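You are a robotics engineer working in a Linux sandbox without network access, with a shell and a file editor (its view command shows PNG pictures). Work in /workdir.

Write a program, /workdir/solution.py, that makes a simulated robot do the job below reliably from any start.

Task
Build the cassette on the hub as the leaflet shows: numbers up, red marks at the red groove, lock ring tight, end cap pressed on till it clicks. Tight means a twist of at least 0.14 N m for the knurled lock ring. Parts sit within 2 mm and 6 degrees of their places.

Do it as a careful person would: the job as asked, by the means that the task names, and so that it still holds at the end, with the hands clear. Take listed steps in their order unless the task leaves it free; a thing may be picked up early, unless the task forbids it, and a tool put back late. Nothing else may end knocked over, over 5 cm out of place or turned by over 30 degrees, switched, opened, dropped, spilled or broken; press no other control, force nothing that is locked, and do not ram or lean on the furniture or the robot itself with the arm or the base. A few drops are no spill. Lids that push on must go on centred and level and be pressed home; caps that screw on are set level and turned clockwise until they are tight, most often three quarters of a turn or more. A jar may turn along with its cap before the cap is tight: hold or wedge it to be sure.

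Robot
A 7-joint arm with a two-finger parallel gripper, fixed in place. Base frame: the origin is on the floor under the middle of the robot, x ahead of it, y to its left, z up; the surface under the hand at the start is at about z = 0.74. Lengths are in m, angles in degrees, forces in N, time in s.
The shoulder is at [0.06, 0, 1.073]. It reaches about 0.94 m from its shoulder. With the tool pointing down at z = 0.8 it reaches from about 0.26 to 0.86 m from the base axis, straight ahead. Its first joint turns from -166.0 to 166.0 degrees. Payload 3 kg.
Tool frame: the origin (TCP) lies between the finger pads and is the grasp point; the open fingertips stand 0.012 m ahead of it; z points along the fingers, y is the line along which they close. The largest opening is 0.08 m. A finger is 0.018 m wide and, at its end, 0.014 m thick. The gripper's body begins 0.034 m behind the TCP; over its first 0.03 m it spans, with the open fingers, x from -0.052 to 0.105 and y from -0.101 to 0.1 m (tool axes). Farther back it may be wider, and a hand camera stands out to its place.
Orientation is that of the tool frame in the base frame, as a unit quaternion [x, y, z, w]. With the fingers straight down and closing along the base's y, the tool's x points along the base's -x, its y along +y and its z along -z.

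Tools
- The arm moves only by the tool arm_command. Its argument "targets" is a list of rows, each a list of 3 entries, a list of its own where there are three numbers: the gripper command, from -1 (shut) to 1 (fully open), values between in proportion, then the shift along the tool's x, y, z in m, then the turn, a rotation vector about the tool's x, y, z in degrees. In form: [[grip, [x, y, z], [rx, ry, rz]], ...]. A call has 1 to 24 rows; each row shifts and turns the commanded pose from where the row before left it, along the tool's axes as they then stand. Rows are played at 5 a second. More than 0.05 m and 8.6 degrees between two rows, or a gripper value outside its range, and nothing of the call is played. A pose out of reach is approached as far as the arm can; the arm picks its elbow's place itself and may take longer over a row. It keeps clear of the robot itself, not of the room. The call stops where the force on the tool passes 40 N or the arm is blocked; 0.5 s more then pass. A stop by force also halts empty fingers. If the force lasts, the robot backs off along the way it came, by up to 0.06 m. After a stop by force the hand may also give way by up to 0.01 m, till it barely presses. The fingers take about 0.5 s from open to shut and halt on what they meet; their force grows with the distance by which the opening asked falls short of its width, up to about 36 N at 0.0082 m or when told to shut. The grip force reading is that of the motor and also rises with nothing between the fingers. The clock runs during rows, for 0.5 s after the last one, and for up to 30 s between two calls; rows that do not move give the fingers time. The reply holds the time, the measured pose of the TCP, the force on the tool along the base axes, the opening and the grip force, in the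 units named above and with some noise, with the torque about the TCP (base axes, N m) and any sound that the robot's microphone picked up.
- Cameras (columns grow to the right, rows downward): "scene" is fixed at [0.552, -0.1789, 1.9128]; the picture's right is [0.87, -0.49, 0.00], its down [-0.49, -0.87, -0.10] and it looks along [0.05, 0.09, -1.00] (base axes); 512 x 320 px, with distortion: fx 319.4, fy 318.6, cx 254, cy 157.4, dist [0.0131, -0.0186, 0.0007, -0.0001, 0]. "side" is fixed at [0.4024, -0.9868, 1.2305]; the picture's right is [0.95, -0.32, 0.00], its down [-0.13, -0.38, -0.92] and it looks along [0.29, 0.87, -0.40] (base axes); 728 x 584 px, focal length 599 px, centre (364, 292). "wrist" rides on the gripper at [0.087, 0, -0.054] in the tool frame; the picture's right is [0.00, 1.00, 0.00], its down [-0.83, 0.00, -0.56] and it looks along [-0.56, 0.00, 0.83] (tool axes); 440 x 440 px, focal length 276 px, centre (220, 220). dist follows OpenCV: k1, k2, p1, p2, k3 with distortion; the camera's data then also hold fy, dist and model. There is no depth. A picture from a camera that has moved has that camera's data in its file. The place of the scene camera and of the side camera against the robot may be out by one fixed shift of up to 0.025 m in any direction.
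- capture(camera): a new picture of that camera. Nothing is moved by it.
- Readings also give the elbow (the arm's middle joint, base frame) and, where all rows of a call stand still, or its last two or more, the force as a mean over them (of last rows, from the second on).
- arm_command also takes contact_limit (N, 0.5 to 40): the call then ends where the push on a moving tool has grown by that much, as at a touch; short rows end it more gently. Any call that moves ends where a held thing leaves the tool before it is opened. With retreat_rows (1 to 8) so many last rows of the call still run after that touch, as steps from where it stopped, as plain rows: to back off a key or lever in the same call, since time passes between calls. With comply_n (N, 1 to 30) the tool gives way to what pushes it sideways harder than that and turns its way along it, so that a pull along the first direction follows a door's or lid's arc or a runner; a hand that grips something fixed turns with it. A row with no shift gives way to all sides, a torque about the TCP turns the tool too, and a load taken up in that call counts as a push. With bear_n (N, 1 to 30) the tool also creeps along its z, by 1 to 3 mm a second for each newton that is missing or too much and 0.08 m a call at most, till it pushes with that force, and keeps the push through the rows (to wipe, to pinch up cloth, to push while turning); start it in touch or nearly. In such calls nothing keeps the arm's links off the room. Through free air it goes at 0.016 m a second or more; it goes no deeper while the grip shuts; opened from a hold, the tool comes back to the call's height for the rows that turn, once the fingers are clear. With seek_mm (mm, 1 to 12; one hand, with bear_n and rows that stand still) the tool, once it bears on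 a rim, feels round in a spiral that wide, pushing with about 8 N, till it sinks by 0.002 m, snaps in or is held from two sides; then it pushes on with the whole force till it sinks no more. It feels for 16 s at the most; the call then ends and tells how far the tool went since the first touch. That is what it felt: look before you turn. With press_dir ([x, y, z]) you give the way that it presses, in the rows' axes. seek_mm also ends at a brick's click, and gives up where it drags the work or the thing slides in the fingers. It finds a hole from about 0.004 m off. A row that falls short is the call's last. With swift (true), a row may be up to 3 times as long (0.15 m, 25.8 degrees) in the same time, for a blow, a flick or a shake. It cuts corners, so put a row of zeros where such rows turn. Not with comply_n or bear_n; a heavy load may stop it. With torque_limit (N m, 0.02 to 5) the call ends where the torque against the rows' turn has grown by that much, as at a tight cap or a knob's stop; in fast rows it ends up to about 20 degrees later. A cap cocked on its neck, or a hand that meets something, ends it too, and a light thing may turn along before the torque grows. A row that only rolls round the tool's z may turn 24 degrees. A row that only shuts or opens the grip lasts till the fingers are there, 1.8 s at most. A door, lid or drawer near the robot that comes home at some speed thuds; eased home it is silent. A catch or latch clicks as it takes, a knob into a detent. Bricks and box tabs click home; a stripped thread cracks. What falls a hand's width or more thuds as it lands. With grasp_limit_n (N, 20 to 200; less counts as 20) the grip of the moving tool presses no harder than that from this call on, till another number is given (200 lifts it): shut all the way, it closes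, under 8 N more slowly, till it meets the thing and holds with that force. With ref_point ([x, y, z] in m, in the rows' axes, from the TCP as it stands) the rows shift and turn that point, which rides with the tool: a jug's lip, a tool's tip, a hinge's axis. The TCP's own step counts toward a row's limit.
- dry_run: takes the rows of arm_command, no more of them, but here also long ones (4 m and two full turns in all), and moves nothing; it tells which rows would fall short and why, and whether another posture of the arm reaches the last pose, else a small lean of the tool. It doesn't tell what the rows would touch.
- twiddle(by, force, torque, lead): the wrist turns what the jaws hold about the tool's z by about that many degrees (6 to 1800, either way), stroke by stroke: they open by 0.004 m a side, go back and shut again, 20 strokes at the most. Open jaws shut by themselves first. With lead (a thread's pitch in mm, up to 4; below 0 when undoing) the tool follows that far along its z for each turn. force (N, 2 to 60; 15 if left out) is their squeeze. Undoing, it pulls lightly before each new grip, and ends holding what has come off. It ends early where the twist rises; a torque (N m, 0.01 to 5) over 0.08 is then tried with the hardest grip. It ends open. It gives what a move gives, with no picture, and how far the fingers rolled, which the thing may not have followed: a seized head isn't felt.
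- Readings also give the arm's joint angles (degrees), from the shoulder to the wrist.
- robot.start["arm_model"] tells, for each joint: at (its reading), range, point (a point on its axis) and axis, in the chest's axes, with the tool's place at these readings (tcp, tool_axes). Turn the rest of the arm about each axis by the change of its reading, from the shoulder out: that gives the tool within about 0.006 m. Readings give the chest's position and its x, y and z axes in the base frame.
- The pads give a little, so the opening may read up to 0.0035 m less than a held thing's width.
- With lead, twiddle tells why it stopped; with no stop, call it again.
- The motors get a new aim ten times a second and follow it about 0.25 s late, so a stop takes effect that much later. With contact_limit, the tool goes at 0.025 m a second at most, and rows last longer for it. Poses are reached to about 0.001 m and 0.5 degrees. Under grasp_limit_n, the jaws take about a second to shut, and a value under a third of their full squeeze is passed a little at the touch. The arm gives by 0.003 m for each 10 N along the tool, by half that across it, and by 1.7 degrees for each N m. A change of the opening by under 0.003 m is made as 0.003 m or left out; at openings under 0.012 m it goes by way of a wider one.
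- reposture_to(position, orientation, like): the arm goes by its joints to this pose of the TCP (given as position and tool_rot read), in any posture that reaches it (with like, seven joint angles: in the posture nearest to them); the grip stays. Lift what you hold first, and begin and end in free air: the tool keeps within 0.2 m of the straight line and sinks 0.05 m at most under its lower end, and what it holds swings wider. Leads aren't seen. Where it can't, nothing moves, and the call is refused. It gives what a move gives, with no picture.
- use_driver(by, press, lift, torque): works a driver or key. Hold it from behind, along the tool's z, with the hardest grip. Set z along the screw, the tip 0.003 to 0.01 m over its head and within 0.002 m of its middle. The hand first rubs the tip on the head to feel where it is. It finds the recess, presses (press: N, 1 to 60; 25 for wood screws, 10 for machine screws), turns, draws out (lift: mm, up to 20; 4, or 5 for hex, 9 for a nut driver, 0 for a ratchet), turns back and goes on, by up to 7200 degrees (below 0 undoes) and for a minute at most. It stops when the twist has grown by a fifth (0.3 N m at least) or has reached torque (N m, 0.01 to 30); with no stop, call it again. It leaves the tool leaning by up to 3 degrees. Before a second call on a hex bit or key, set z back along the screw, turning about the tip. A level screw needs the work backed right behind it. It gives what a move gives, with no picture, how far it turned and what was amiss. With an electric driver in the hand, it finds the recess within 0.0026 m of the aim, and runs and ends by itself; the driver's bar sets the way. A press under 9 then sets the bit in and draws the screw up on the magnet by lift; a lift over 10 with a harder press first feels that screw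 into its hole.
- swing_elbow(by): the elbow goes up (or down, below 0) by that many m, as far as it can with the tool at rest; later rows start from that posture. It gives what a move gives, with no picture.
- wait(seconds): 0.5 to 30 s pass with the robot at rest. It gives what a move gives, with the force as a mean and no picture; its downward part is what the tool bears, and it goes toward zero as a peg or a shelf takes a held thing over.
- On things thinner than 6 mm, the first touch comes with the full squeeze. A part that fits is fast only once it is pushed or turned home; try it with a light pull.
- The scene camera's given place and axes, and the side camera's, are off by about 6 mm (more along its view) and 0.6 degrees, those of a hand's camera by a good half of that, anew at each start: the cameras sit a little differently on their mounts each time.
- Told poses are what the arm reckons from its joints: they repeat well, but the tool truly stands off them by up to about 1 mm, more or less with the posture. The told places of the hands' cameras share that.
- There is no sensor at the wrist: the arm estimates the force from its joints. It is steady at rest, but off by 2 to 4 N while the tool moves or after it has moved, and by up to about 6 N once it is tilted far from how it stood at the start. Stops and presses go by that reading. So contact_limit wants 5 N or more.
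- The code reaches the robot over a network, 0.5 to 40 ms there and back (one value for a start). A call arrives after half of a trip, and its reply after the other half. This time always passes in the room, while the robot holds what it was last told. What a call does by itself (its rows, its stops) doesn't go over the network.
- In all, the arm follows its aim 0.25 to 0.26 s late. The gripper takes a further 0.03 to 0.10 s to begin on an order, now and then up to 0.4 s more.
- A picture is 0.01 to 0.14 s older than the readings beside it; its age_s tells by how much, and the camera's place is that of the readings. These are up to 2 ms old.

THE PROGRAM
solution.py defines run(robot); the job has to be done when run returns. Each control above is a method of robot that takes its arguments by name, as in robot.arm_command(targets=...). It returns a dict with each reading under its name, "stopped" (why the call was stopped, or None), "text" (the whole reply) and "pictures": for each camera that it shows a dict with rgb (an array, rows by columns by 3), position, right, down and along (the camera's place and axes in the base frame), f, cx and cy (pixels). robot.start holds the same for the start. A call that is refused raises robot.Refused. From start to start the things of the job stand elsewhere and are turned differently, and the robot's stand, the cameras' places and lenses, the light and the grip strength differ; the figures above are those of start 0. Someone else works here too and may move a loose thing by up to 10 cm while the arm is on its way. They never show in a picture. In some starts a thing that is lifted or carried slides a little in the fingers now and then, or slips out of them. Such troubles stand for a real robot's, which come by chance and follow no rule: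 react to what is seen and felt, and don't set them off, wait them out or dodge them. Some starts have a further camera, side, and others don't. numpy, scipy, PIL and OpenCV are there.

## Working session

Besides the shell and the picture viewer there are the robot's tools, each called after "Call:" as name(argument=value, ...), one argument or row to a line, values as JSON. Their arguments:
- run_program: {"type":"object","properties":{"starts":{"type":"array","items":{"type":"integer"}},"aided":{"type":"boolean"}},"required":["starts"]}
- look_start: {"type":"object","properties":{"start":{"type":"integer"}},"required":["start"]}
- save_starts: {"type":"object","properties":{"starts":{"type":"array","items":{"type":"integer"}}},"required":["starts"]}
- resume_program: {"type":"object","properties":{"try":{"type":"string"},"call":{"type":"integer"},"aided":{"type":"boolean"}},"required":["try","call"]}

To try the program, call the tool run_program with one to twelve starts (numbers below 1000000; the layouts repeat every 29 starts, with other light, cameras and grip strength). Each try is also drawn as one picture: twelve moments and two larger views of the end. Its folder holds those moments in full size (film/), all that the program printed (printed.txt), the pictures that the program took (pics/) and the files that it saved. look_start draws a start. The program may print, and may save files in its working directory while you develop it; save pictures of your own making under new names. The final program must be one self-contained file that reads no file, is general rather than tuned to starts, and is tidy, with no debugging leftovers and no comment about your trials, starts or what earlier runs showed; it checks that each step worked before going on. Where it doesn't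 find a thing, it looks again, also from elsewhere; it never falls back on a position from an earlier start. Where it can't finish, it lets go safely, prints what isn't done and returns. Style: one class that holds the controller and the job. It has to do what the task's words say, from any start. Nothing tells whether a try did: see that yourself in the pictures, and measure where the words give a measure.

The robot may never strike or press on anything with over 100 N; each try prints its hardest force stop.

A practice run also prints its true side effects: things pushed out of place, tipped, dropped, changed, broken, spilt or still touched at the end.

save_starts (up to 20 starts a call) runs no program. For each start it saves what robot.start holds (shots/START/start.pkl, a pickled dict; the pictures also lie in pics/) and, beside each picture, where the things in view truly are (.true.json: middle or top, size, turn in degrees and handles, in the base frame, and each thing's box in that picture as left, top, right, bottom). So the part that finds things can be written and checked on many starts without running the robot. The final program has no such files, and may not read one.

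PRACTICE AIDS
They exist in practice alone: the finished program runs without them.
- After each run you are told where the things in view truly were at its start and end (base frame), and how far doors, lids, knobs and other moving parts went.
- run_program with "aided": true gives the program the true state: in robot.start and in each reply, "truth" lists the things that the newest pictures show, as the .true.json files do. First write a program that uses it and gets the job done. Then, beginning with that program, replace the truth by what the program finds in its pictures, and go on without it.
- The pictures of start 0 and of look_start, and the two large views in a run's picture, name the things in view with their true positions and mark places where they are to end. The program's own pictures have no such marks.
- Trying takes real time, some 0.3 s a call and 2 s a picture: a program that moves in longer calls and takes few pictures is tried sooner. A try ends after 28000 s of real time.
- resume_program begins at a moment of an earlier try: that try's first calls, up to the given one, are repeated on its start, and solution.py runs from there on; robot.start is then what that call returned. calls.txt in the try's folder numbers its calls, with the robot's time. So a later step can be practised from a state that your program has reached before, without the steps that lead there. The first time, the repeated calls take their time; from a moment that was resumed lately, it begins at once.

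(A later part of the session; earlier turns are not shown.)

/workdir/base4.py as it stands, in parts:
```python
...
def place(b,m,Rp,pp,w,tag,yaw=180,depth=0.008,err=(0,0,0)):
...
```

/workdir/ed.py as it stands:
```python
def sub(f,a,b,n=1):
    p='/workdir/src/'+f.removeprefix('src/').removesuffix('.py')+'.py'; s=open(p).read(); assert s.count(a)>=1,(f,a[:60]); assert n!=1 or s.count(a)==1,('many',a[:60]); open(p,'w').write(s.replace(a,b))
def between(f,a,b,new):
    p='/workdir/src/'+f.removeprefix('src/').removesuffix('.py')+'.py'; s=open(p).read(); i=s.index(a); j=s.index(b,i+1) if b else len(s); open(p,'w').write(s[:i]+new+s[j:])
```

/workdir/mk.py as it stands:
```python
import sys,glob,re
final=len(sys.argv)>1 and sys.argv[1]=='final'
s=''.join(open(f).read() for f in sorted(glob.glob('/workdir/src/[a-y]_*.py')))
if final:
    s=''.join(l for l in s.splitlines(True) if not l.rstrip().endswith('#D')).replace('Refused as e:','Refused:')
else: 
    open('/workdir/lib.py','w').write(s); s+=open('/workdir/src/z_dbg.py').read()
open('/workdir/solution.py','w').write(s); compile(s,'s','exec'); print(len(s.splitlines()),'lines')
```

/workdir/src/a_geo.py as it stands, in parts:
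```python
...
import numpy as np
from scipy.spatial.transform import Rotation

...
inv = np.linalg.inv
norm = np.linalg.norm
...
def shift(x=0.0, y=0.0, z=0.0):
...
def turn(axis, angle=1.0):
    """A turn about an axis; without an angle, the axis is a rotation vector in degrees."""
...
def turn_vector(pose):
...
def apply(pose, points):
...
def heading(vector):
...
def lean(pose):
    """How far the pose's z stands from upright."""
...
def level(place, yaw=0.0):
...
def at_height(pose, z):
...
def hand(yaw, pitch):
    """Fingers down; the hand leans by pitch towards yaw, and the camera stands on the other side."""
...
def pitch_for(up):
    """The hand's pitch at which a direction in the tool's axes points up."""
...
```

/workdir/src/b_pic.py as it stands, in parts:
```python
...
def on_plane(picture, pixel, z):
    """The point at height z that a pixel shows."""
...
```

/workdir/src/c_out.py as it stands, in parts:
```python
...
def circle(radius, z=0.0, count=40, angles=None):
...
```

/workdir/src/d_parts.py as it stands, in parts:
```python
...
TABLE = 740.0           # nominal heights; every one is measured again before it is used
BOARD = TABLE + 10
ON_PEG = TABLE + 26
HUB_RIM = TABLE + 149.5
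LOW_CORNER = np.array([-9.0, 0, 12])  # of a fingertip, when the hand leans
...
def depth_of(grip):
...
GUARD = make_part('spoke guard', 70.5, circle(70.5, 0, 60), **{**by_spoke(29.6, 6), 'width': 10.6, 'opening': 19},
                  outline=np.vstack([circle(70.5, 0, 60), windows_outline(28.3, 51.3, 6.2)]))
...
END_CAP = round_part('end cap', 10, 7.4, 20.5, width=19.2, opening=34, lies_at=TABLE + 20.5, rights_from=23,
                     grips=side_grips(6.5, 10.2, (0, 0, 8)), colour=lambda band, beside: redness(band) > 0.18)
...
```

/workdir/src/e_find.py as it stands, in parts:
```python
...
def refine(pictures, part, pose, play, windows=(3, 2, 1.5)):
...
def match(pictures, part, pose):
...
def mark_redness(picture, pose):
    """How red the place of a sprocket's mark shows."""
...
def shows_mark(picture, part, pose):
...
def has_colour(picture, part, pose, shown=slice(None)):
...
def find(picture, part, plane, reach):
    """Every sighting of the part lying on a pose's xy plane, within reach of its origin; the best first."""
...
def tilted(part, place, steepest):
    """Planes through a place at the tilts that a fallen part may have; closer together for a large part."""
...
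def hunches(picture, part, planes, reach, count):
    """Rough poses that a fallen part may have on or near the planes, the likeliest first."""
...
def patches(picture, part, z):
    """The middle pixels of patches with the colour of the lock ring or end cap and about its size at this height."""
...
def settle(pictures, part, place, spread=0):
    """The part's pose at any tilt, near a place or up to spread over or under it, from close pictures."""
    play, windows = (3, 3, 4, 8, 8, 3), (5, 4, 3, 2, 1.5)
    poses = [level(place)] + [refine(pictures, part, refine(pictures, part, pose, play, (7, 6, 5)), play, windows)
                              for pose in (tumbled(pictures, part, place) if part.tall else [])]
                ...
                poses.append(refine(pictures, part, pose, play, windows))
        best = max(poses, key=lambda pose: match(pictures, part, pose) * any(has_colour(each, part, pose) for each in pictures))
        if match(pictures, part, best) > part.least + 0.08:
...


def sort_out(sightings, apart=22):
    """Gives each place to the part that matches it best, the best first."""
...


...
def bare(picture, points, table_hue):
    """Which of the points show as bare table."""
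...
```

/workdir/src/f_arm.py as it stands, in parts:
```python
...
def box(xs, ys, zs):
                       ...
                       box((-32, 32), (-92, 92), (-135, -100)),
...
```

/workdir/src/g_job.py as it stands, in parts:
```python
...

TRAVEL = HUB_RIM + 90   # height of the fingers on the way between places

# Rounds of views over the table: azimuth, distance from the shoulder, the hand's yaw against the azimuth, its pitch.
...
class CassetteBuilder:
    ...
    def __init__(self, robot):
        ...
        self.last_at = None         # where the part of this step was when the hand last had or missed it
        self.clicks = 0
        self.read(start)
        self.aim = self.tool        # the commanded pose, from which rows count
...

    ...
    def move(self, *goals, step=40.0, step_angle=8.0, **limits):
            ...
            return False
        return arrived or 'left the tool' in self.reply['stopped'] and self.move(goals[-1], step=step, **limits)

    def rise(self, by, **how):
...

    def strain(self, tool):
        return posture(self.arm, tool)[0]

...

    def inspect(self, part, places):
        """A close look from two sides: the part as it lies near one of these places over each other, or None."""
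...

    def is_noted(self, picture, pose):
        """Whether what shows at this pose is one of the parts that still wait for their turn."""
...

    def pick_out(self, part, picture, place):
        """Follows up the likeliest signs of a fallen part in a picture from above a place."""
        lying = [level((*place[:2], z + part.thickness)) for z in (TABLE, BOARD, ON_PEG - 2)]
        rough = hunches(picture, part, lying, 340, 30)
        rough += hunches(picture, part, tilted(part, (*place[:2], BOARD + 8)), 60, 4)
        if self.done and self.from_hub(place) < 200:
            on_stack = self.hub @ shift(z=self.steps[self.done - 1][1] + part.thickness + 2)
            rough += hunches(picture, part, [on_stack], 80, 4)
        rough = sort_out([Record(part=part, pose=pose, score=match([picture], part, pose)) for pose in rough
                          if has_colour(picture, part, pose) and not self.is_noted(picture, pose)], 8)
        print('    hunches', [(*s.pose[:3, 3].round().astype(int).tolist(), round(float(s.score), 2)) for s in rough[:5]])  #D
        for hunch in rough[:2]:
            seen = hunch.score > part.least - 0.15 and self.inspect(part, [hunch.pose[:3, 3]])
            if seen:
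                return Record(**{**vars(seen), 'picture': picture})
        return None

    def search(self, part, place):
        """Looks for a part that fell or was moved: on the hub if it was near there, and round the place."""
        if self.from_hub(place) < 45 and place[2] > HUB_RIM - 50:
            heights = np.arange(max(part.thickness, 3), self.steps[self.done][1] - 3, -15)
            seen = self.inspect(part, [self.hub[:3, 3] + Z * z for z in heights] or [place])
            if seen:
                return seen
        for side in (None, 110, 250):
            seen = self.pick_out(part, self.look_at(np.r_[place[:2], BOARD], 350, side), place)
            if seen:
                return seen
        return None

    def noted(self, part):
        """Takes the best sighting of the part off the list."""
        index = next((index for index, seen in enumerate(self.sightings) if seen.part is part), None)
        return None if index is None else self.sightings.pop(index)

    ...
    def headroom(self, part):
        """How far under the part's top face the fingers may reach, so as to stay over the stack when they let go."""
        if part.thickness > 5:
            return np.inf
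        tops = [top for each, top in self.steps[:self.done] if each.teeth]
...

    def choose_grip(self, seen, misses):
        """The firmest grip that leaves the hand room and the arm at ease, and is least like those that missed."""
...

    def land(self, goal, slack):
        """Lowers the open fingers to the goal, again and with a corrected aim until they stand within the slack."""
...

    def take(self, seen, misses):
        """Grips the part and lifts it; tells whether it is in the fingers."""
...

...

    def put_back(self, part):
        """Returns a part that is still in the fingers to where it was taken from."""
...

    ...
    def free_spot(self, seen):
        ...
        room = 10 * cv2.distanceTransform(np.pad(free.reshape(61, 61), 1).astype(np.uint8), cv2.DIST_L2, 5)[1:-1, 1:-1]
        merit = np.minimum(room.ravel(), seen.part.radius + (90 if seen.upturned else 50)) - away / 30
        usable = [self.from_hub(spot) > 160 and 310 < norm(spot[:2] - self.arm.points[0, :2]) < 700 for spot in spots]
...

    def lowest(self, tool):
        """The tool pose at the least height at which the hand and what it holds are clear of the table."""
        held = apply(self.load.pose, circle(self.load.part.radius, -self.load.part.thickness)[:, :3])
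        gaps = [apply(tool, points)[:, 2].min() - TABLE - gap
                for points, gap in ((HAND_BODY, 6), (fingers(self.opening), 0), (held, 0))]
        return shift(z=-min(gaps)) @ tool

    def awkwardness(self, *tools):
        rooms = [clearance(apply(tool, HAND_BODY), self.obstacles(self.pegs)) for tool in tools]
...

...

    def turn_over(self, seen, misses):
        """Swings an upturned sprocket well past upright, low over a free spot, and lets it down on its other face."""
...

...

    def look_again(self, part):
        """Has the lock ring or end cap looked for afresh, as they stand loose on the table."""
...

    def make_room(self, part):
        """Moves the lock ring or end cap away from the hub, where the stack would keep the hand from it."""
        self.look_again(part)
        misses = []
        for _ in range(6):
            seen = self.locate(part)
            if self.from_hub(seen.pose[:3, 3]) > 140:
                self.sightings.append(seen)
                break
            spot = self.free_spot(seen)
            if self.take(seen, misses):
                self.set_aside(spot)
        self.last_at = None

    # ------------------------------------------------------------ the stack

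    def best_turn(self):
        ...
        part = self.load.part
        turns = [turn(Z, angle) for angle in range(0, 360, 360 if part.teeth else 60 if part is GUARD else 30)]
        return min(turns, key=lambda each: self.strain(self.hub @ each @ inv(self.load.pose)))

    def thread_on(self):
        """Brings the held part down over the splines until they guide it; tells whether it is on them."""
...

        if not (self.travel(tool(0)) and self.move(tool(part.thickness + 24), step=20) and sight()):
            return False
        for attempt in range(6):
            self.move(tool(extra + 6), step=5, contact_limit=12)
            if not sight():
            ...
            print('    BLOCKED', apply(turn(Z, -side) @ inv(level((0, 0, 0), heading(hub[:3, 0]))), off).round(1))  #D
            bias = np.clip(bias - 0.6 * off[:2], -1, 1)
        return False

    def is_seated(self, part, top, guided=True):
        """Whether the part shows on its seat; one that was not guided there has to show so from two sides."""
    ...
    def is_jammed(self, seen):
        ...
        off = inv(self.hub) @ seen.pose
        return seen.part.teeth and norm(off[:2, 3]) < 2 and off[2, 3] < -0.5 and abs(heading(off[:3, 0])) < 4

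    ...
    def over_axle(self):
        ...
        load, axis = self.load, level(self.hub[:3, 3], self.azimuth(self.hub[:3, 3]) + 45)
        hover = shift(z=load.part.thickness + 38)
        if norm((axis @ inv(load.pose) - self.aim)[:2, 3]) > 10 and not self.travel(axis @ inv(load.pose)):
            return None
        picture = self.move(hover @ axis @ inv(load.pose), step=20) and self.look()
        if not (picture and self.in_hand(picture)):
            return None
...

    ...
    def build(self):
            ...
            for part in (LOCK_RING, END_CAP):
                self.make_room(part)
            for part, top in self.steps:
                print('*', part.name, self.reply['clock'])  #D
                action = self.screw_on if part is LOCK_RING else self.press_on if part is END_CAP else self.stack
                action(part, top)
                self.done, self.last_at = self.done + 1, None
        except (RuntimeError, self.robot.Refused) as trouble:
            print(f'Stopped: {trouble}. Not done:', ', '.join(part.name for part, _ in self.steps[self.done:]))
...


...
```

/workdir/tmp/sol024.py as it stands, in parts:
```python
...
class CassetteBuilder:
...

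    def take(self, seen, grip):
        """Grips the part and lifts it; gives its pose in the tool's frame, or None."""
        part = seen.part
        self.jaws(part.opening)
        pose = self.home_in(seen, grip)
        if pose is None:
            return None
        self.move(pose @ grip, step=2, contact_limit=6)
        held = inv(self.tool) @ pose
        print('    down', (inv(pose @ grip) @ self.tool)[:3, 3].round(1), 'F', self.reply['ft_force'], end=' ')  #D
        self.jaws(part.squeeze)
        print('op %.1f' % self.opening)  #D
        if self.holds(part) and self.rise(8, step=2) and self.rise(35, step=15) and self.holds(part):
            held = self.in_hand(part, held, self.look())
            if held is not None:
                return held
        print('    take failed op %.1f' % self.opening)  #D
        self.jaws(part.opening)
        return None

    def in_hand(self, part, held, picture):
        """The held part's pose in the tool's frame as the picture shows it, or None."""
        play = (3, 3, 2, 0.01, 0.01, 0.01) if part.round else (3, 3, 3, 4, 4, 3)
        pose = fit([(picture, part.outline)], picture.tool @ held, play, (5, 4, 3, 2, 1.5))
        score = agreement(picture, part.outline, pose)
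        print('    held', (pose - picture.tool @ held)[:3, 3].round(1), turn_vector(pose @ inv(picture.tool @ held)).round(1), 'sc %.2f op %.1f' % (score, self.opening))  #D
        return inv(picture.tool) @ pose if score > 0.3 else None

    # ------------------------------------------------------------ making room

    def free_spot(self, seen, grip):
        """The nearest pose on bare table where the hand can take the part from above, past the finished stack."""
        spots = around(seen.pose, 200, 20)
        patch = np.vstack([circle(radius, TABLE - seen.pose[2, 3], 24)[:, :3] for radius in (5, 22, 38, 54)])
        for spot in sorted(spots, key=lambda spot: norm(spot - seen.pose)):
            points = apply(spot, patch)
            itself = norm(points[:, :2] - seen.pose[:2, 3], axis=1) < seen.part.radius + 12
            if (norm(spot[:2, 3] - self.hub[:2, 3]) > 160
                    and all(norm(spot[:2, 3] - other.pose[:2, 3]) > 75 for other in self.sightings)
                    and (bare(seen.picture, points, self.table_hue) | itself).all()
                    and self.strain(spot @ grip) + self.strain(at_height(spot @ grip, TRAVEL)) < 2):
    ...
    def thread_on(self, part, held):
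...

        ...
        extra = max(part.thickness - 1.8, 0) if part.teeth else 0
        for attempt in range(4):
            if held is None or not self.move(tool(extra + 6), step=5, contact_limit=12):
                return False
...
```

```bash
cd /workdir; cat > e2.py <<'EOF'
from ed import *
E,G='e_find','g_job'
sub(E,'''    play, windows = (3, 3, 4, 8, 8, 3), (5, 4, 3, 2, 1.5)
    poses = [level''','''    def merit(pose):
        """Upside down, the lock ring shows the edges of an upright one too, so that case is given the edge."""
        coloured = any(has_colour(picture, part, pose) for picture in pictures)
        return match(pictures, part, pose) * coloured + 0.08 * (lean(pose) > 120)

    play, windows = (3, 3, 4, 8, 8, 3), (5, 4, 3, 2, 1.5)
    poses = [level''')
between(E,"        best = max(poses, key=lambda pose: match(pictures, part, pose) * any","def sort_out",'''        if max(map(merit, poses)) > part.least + 0.08:
            break
    return max(poses, key=merit)


def is_toppled(seen):
    return seen.upturned or seen.part.tall and lean(seen.pose) > 45


def pitch_to_right(seen, held):
    """The hand's pitch at which a part that has this pose in the tool stands the right way up."""
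    return pitch_for(held[:3, 2] * (-1 if seen.upturned else 1))


''')
sub(G,'''        self.clicks = 0
''','''        self.misses = []            # tool poses of the grips that failed in this step
        self.drags = []             # where the part lay, the way and the tool pose of each drag in this step
        self.clicks = 0
''')
sub(G,'''        return arrived or 'left the tool' in self.reply['stopped'] and self.move(goals[-1], step=step, **limits)
''','''        if arrived or 'left the tool' not in self.reply['stopped']:
            return arrived
        # The part has only slid in the fingers.
        passed = np.argmin([norm((aim - self.tool)[:3, 3]) + norm(turn_vector(inv(aim) @ self.tool)) for aim in aims])
        return self.move(*aims[passed + 1:] or aims[-1:], step=step, **limits)
''')
sub(G,'''    def strain(self, tool):''','''    def held_points(self, sag=0.0):
        """Points on both faces of the held part, in the tool's axes; sag allows for its turning in the fingers."""
        part = self.load.part
        faces = [circle(radius, z, 24)[:, :3] for radius in np.linspace(0, part.radius, 5)
                 for z in (sag * part.radius, -part.thickness - sag * part.radius)]
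        return apply(self.load.pose, np.vstack(faces))

    def clear_over(self, tool):
        """The tool pose at the least height at which the hand and the held part pass well over everything."""
        points = apply(tool, np.vstack([HAND_BODY, fingers(self.opening), self.held_points(0.15)]))
        obstacles = np.vstack([self.obstacles([]), (0, 0, np.inf, ON_PEG + 2)])
        over = norm(points[:, None, :2] - obstacles[:, :2], axis=2) < obstacles[:, 2] + 15
        return shift(z=(obstacles[:, 3] + 12 - points[:, 2:])[over].max()) @ tool

    def carry(self, goal):
        """Takes the held part to the goal, no higher than it has to go, so that it cannot fall far."""
        way = [self.aim] + between(self.aim, goal, 9, 1.9)
        heights = maximum_filter1d([self.clear_over(tool)[2, 3] for tool in way], 9)
        path = [at_height(way[i], heights[i]) for i in (*range(0, len(way) - 1, 4), -1)]
        if self.move(*path, goal):
            return True
        if self.load: print('    CARRY stopped', np.round(self.reply['joint angles']))  #D
        return bool(self.load) and self.travel(goal) and self.move(goal, step=20)

    def strain(self, tool):''')
sub('a_geo','from scipy.spatial','from scipy.ndimage import maximum_filter1d\nfrom scipy.spatial')
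between(G,'    def inspect(','    def is_noted','''    def inspect(self, part, place, spread=0):
        """A close look from two sides: the part as it lies near a place, or up to spread over or under it, or None."""
        sides = self.azimuth(place) + np.array([115, -115])
        if 20 < self.from_hub(place) < 150:
            sides = heading(place - self.hub[:3, 3]) + np.array([50, -50])
        pictures = [self.look_at(place, 160, side) for side in sides]
        pose = settle(pictures, part, place, spread)
        score, coloured = match(pictures, part, pose), any(has_colour(each, part, pose) for each in pictures)
        print('    INSPECT', place.round(), '->', pose[:3, 3].round(1), 'lean %.0f sc %.2f' % (lean(pose), score), coloured)  #D
        if score < part.least or not coloured or self.is_noted(pictures[0], pose):
            return None
        if part is END_CAP and (lean(pose) > 110 or lean(pose) > 70 and pose[:2, 2] @ (pose - self.hub)[:2, 3] < 0):
            pose = pose @ shift(z=-part.thickness) @ turn(X, 180)  # its ends are alike
        if lean(pose) < 2:
            pose = level(pose[:3, 3], heading(pose[:3, 0]))
        elif part.round:
            pose = pose @ turn(Z, heading(pose[2, :2]))  # x up the slope, so that some grips have the jaws level
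        upturned = bool(part.teeth) and not any(shows_mark(picture, part, pose) for picture in pictures)
        if part.teeth: print('    mark', [round(float(max(mark_redness(p, pose @ turn(Z, 360 * t / part.teeth)) for t in range(part.teeth))), 2) for p in pictures], 'UPTURNED' * upturned)  #D
        return Record(part=part, pose=pose, score=score, picture=pictures[0], upturned=upturned)

''')
between(G,'    def pick_out(','    def noted(','''    def pick_out(self, part, picture, place):
        """Follows up the likeliest signs of a fallen part in a picture from above a place."""
        lying = [level((*place[:2], z + part.thickness)) for z in (TABLE, BOARD, ON_PEG - 2)]
        rough = hunches(picture, part, lying, 340, 30)
        rough += hunches(picture, part, tilted(part, (*place[:2], BOARD + 10), 60 if part.round else 41), 90, 4)
        if self.done and self.from_hub(place) < 200:
            on_stack = self.hub @ shift(z=self.steps[self.done - 1][1] + part.thickness + 2)
            rough += hunches(picture, part, [on_stack], 80, 4)
        rough = [Record(part=part, pose=pose, score=match([picture], part, pose)) for pose in rough
                 if has_colour(picture, part, pose) and not self.is_noted(picture, pose)]
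        rough += [Record(part=part, pose=level(on_plane(picture, pixel, BOARD + 4)), score=part.least)
                  for pixel in (patches(picture, part, BOARD)[:2] if part.tall else [])]
        rough = sort_out(rough, 8)
        print('    hunches', [(*s.pose[:3, 3].round().astype(int).tolist(), round(float(s.score), 2)) for s in rough[:5]])  #D
        for hunch in rough[:2]:
            seen = hunch.score > part.least - 0.17 and self.inspect(part, hunch.pose[:3, 3])
            if seen:
                return Record(**{**vars(seen), 'picture': picture})
        return None

    def search(self, part, place):
        """Looks for a part that fell or was moved: on the hub if it was near there, and round the place."""
        if self.from_hub(place) < 45 and place[2] > HUB_RIM - 50:
            high, low = max(part.thickness, 3), min(self.steps[self.done][1] + 6, 3)
            seen = self.inspect(part, self.hub[:3, 3] + Z * (high + low) / 2, (high - low) / 2 + 2)
            if seen:
                return seen
        for side in (None, 110, 250):
            seen = self.pick_out(part, self.look_at(np.r_[place[:2], BOARD], 350, side), place)
            if seen:
                return seen
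        return None

''')
sub(G,'        if part.thickness > 5:\n','        if part.tall:\n')
between(G,'    def choose_grip(','    def land(','''    def is_fallen(self, seen):
        """Whether a part lies neither as it was laid out nor on the hub."""
        return seen.pose[2, 3] < HUB_RIM - 60 and (lean(seen.pose) > 3 or abs(seen.pose[2, 3] - seen.part.lies_at) > 3)

    def choose_grip(self, seen):
        """The firmest grip that leaves the hand room and the arm at ease, and is least like those that missed."""
        part, pose = seen.part, seen.pose
        others = [peg for peg in self.pegs if norm(peg - pose[:2, 3]) > 6 or self.is_fallen(seen)]
        on_peg = len(others) < len(self.pegs)
        underside = min(apply(pose, circle(part.radius - 2, z)[:, :3])[:, 2].min() for z in (0, -part.thickness))
        obstacles = self.obstacles(others)
        ground = np.vstack([obstacles, [(*peg, 60, BOARD) for peg in self.pegs] + [(0, 0, np.inf, TABLE)]])
        options = []
        for drawback, grip in part.grips:
            if not (5 if on_peg and part.round else 0) < depth_of(grip) < self.headroom(part):
                continue
            tool = pose @ grip
            tips = apply(tool, fingers(part.opening, part.width)) + Z * 1.5
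            room, finger_room = clearance(apply(tool, HAND_BODY), ground), clearance(tips, obstacles)
            cost = drawback + 2 * max(0, 1 - room / 25) ** 2 + 2 * max(0, 1 - finger_room / 3)
            cost += abs(pitch_to_right(seen, inv(grip)) - 15) / 15 if is_toppled(seen) else lean(tool @ turn(X, 180)) / 100
            cost += sum(2 * (norm(turn_vector(inv(tool) @ miss)) < 25) for miss in self.misses)
            if underside < TABLE + 4:
                prints = box((-12, 12), (part.width / 2 + 9, part.opening / 2 + 20), (12, 12))
                prints = apply(tool, np.vstack([prints, prints * [1, -1, 1]])) * [1, 1, 0] + Z * (TABLE + 5)
                cost += (2 if part.pinched else 8) * (1 - bare(seen.picture, prints, self.table_hue).mean())
            if room > 3 and finger_room > 0 and tips[:, 2].min() > (BOARD if on_peg else underside):
                options.append((cost, grip))
        best, least = None, np.inf
        for cost, grip in sorted(options, key=lambda option: option[0]):
            on_hub = [self.hub @ grip] * (2 if part.teeth and not seen.upturned else 0)
            for each in [pose @ grip, at_height(pose @ grip, TRAVEL)] + on_hub:
                cost += self.strain(each) / 2 if cost < least - 0.01 else np.inf
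            if cost < least:
                best, least = grip, cost
        if best is None: print('  NOGRIP', part.name, len(options))  #D
        if best is not None: print('  grip %s cost %.2f depth %.1f room %.0f %.1f yaw %.0f pitch %.0f' % (part.name, least, depth_of(best), clearance(apply(pose @ best, HAND_BODY), ground), clearance(apply(pose @ best, fingers(part.opening, part.width)) + Z * 1.5, obstacles), heading(-(seen.pose @ best)[:3, 0]), pitch_for(inv(best)[:3, 2])))  #D
        return best

    def home_in(self, seen, grip):
        """Brings the open fingers down to just over the part; gives its exact pose, or None if it is not there."""
        part, pose = seen.part, seen.pose
        if not (self.travel(pose @ grip) and self.move(shift(z=30) @ pose @ grip, step=30)):
            return None
        picture = self.look()
        found = find(picture, part, pose, 15) if lean(pose) < 30 else [seen]
        if not found:
            print('    not at hover')  #D
            return None
        off = heading((inv(pose) @ found[0].pose)[:3, 0])
        if part.teeth and not seen.upturned and abs(off) > 12:
            print('    mark differs')  #D
            return None
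        tilt = 2 if lean(pose) > 1 else 0.01
        pose = found[0].pose @ turn(Z, -off if part.round or seen.upturned else -60 * round(off / 60))
        pose = refine([picture], part, pose, (2, 2, 2, tilt, tilt, 2))
        if part.teeth and not seen.upturned and not shows_mark(picture, part, pose):
            print('    mark does not show')  #D
            return None
        self.move(shift(z=min(depth_of(grip), 13) + 5) @ pose @ grip, step=15)
        picture = self.look()
        first = pose  #D
        pose = refine([picture], part, pose, (2, 2, 1, tilt, tilt, 2))
        print('    hover', pose[:3, 3].round(1), 'd', (pose - seen.pose)[:3, 3].round(1), (pose - first)[:3, 3].round(1), 'lean %.1f sc %.2f %.2f' % (lean(pose), found[0].score, match([picture], part, pose)))  #D
        return pose if match([picture], part, pose) > part.least - 0.1 * (lean(pose) > 30) else None

''')
between(G,'    def take(','    def put_back(','''    def take(self, seen, grip):
        """Grips the part and lifts it; tells whether it is in the fingers."""
        part = seen.part
        self.misses.append(seen.pose @ grip)
        self.jaws(part.opening)
        pose = self.home_in(seen, grip)
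        if pose is None:
            return False
        self.land(pose @ grip, part.slack)
        if part.slide:
            self.move(shift(*apply(turn(Z, heading(-self.aim[:3, 0])), part.slide)) @ self.aim, step=0.5)
        if part.round:
            pose = pose @ turn(Z, heading(grip[:3, 1]) - 90)
        expected = inv(self.tool) @ pose
        self.jaws(part.squeeze)
        print('    op %.1f' % self.opening, self.reply['finger_force'])  #D
        if part.squeeze + 3 < self.opening < part.width + 3:
            self.load = Record(part=part, pose=expected, origin=pose)
            if (self.rise(8, step=2) and self.rise(25, step=15) and self.in_hand(self.look())
                    and lean(inv(expected) @ self.load.pose) < 18):
                self.misses.pop()
                return True
        print('    take failed op %.1f' % self.opening)  #D
        self.put_back(part)
        return False

    def fetch(self, seen):
        """Takes the part, or else brings it nearer to where it can be taken; tells whether it is held, right way up."""
        grip = self.choose_grip(seen)
        if self.is_fallen(seen) and (grip is None or len(self.misses) > 2):
            self.drag(seen)
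        if grip is None or len(self.misses) > 2:
            self.misses = []
            return False
        if not is_toppled(seen):
            return self.take(seen, grip)
        spot = self.free_spot(seen)
        if self.take(seen, grip):
            self.turn_over(spot, pitch_to_right(seen, self.load.pose))
        return False

    def set_down(self, goal):
        """Lowers what is held to the goal, or until it touches, and lets go."""
        part, over = self.load.part, shift(z=12) @ goal
        if self.move(over, step=25) if norm((goal - self.aim)[:2, 3]) < 5 else self.carry(over):
            self.move(goal, step=2, contact_limit=6)
        self.jaws(part.opening)

''')
sub(G,"(90 if seen.upturned else 50)","(90 if is_toppled(seen) else 50)")
between(G,'    def lowest(','    def awkwardness','''    def lowest(self, tool):
        """The tool pose at the least height at which the hand and what it holds are clear of the table."""
        gaps = [apply(tool, points)[:, 2].min() - TABLE - gap
                for points, gap in ((HAND_BODY, 5), (fingers(self.opening), 0), (self.held_points(), 0))]
        return shift(z=-min(gaps)) @ tool

''')
between(G,'    def turn_over(','    def look_again','''    def turn_over(self, spot, upright):
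        """Swings the held part towards the pitch that rights it, and lets it go low over the spot."""
        part, first = self.load.part, pitch_for(self.tool[2, :3])
        last = upright + np.clip(np.clip(upright, -20, 48) - upright, -part.rights_from, part.rights_from)
        ways = []
        for yaw in range(0, 360, 15):
            start, middle, end = (shift(*spot) @ hand(yaw, pitch) for pitch in (first, (first + last) / 2, last))
            away = self.lowest(end) @ shift(z=-25 - part.radius)
            ways.append([self.clear_over(start), self.clear_over(middle), self.lowest(end), away,
                         at_height(away @ turn(Y, max(0, -last)), TRAVEL)])
        start, _, end, away, above = min(ways, key=lambda way: self.awkwardness(*way))
        print('    FLIP', end[:3, 3].round(), 'yaw %.0f pitch %.0f %.0f %.0f cost %.1f' % (heading(end[:3, 1]) - 90, first, last, upright, self.awkwardness(start, end, away, above)))  #D
        if self.carry(start) and self.carry(shift(z=10) @ end):
            self.move(end, step=2, contact_limit=7)
            self.look()  #D
            self.jaws(min(part.opening + 6, 80))
            self.look()  #D
            self.move(away, shift(z=50) @ away, above, step=20)
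        elif self.load:
            self.set_down(self.lowest(self.aim))

    def way_out(self, seen, failed):
        """A short level shift that takes a part away from the hub and past other things, into the open."""
        middle, disc = seen.pose[:3, 3], circle(seen.part.radius + 4, 0, 24)[:, :3]
        obstacles = self.obstacles(self.pegs)
        obstacles = obstacles[(obstacles[:, 3] > middle[2] - 8) & (obstacles[:, 3] < HUB_RIM - 60)]

        def crowding(way):
            points = np.vstack([middle + way * share + disc for share in (0.3, 0.6, 1)])
            hits = (norm(points[:, None, :2] - obstacles[:, :2], axis=2) < obstacles[:, 2]).any(1)
            steps = ~bare(seen.picture, points * [1, 1, 0] + Z * TABLE, self.table_hue)
            reach = norm((middle + way - self.arm.points[0])[:2])
            return (3 * hits.mean() + steps.mean() * (1.5 if middle[2] < BOARD + 4 else 0.2)
                    - min(self.from_hub(middle + way), 170) / 70 + max(0, abs(reach - 530) - 170) / 100
                    + sum(0.5 * (norm(way - drag.way) < 30) for drag in failed))

        return min((apply(turn(Z, angle), (45, 0, 0)) for angle in range(0, 360, 10)), key=crowding)

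    def choose_hold(self, seen, way, failed):
        """(opening, tool pose, push) with a fingertip over the part's bore, or else on its rim; None if there is none."""
        part, pose = seen.part, seen.pose
        obstacles = self.obstacles([peg for peg in self.pegs if norm(peg - pose[:2, 3]) > 25])
        ground = np.vstack([obstacles, [(*peg, 50, BOARD) for peg in self.pegs] + [(0, 0, np.inf, TABLE)]])
        outward = (pose - self.hub)[:3, 3] * [1, 1, 0] / self.from_hub(pose[:3, 3])
        rim = max(apply(pose, circle(part.radius - (8 if part.teeth else 2))[:, :3]), key=self.from_hub)
        holds = [(1.5, rim, side, 2.5) for side in (0, 1, -1)]
        if part is not END_CAP:
            holds += [(0, pose[:3, 3] + outward * (0 if part.tall else 7), side, -0.7) for side in (1, -1)]
        options = []
        for (drawback, point, side, push), yaw, pitch in product(holds, range(0, 360, 15), (-15, 15, 30, 43, 50)):
            opening = 60 * abs(side)
            tip = LOW_CORNER * [np.sign(pitch), 1, 1] + Y * side * (opening / 2 + 8)
            tool = shift(*point) @ hand(yaw, pitch) @ turn(X, 8 * side) @ shift(*-tip)
            room = min(clearance(apply(each @ tool, HAND_BODY), ground) for each in (shift(z=-4), shift(*way - 4 * Z)))
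            tips = [apply(shift(*way * share) @ tool, fingers(opening)) for share in (0, 0.3, 0.6)]
            if room > 2 and clearance(np.vstack(tips), obstacles) > -1:
                again = sum(drag.push == push and norm(turn_vector(inv(tool) @ drag.tool)) < 70 for drag in failed)
                options.append((drawback + again + max(0, 1 - room / 20) ** 2, opening, tool, push))
        options = sorted(options, key=lambda option: option[0])[:40]
        costs = [cost + self.strain(tool) + self.strain(at_height(tool, TRAVEL)) for cost, _, tool, _ in options]
        print('    DRAG', pose[:3, 3].round(), way.round(), len(options), 'cost %.1f' % min(costs, default=np.inf))  #D
        return options[np.argmin(costs)][1:] if min(costs, default=np.inf) < np.inf else None

    def drag(self, seen):
        """Draws a part that cannot be gripped a little way out; not as before if that left it where it was."""
        failed = [drag for drag in self.drags if norm(drag.start - seen.pose[:3, 3]) < 12]
        way = self.way_out(seen, failed)
        hold = self.choose_hold(seen, way, failed)
        if hold is None:
            return
        opening, tool, push = hold
        self.drags.append(Record(start=seen.pose[:3, 3], way=way, tool=tool, push=push))
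        print('      tool', tool[:3, 3].round(), 'yaw %.0f pitch %.0f' % (heading(-tool[:3, 0]), pitch_for(tool[2, :3])), opening, push)  #D
        self.jaws(opening)
        if self.travel(tool) and self.move(shift(z=12) @ tool, step=20, contact_limit=15):
            self.move(shift(z=-12) @ tool, step=1.5, contact_limit=8)
            self.look()  #D
            start = shift(z=-push) @ self.aim
            self.move(start, step=1)
            self.move(shift(*way) @ start, step=4, contact_limit=13)
            print('      dragged', (self.tool - start)[:3, 3].round(1), (start - tool)[2, 3].round(1), self.reply['ft_force'])  #D
            self.look()  #D
        self.rise(20, step=10)

''')
between(G,'    def look_again','    # ------------------------------------------------------------ the stack','''    def begin(self, part):
        """Starts on a part. The lock ring and end cap are looked for afresh, as they stand loose on the table."""
        seen = part.tall and self.noted(part)
        self.last_at, self.misses, self.drags = seen.pose[:3, 3] if seen else None, [], []

    def make_room(self, part):
        """Moves the lock ring or end cap away from the hub, where the stack would keep the hand from it."""
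        for _ in range(ATTEMPTS):
            seen = self.locate(part)
            if self.from_hub(seen.pose[:3, 3]) > 140:
                break
            spot = self.free_spot(seen)
            if self.fetch(seen):
                self.set_aside(spot)
        self.sightings.append(seen)

''')
sub(G,'''        turns = [turn(Z, angle) for angle in range(0, 360, 360 if part.teeth else 60 if part is GUARD else 30)]
        return min(turns, key=lambda each: self.strain(self.hub @ each @ inv(self.load.pose)))
''','''        turns = [turn(Z, angle) for angle in range(0, 360, 360 if part.teeth else 60 if part is GUARD else 30)]
        tools = [self.hub @ each @ inv(self.load.pose) for each in turns]
        return turns[np.argmin([self.strain(tool) + norm(turn_vector(inv(self.tool) @ tool)) / 700 for tool in tools])]
''')
sub(G,"if not (self.travel(tool(0)) and self.move(tool(part.thickness + 24), step=20) and sight()):","if not (self.carry(tool(part.thickness + 24)) and sight()):")
sub(G,'''        for attempt in range(6):
            self.move(tool(extra + 6)''','''        for attempt in range(4):
            self.move(tool(extra + 6)''')
sub(G,'''            bias = np.clip(bias - 0.6 * off[:2], -1, 1)
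        return False
''','''            bias = np.clip(bias - 0.6 * off[:2], -1, 1)
        self.jaws(part.opening)  # it stays on the rim, round the axle, to be gripped anew
        return False
''')
sub(G,'''        misses = []
        for _ in range(12):
            seen, guided = self.locate(part), False
            if seen.upturned:
                self.turn_over(seen, misses)
                continue
            if self.is_jammed(seen):
                self.push_level(seen)
            elif not self.take(seen, misses):''','''        for _ in range(ATTEMPTS):
            seen, guided = self.locate(part), False
            if self.is_jammed(seen) and not self.misses:
                self.push_level(seen)
            elif not self.fetch(seen):''')
sub(G,'''        return seen.part.teeth and norm(off[:2, 3]) < 2''','''        return seen.part.teeth and not seen.upturned and norm(off[:2, 3]) < 2''')
sub(G,'''            if self.is_jammed(seen) and not self.misses:
''','''            if self.is_jammed(seen) and attempt % 3:
''')
sub(G,'''        for _ in range(ATTEMPTS):
            seen, guided =''','''        for attempt in range(ATTEMPTS):
            seen, guided =''')
sub(G,'''        hover = shift(z=load.part.thickness + 38)
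        if norm((axis @ inv(load.pose) - self.aim)[:2, 3]) > 10 and not self.travel(axis @ inv(load.pose)):
            return None
        picture = self.move(hover @ axis @ inv(load.pose), step=20) and self.look()
''','''        hover = shift(z=load.part.thickness + 30)
        picture = self.carry(hover @ axis @ inv(load.pose)) and self.look()
''')
sub(G,'''        self.look_again(part)
        misses = []
        for _ in range(6):
            if not self.take(self.locate(part), misses):''','''        for _ in range(ATTEMPTS):
            if not self.fetch(self.locate(part)):''')
sub(G,'''        self.look_again(part)
        misses = []
        for _ in range(6):
            if not (self.load or self.take(self.locate(part), misses)):''','''        for _ in range(ATTEMPTS):
            if not (self.load or self.fetch(self.locate(part))):''')
sub(G,'''                self.make_room(part)
''','''                self.begin(part)
                self.make_room(part)
''')
sub(G,'''                action(part, top)
                self.done, self.last_at = self.done + 1, None
''','''                self.begin(part)
                action(part, top)
                self.done += 1
''')
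sub(G,'''TRAVEL = HUB_RIM + 90   # height of the fingers on the way between places
''','''TRAVEL = HUB_RIM + 90   # height of the empty fingers on the way between places
ATTEMPTS = 18           # for each part, counting those that only move it or turn it over
''')
EOF
python3 e2.py && python3 mk.py; grep -n "misses\|look_again\|thickness > " src/*.py
```

```text
1560 lines
src/d_parts.py:69:    part.tall = part.thickness > 5
src/d_parts.py:116:    return 1.0 if part.thickness > 4 else -2.2
src/g_job.py:33:        self.misses = []            # tool poses of the grips that failed in this step
src/g_job.py:350:            cost += sum(2 * (norm(turn_vector(inv(tool) @ miss)) < 25) for miss in self.misses)
src/g_job.py:410:        self.misses.append(seen.pose @ grip)
src/g_job.py:427:                self.misses.pop()
src/g_job.py:436:        if self.is_fallen(seen) and (grip is None or len(self.misses) > 2):
src/g_job.py:438:        if grip is None or len(self.misses) > 2:
src/g_job.py:439:            self.misses = []
src/g_job.py:596:        self.last_at, self.misses, self.drags = seen.pose[:3, 3] if seen else None, [], []
```

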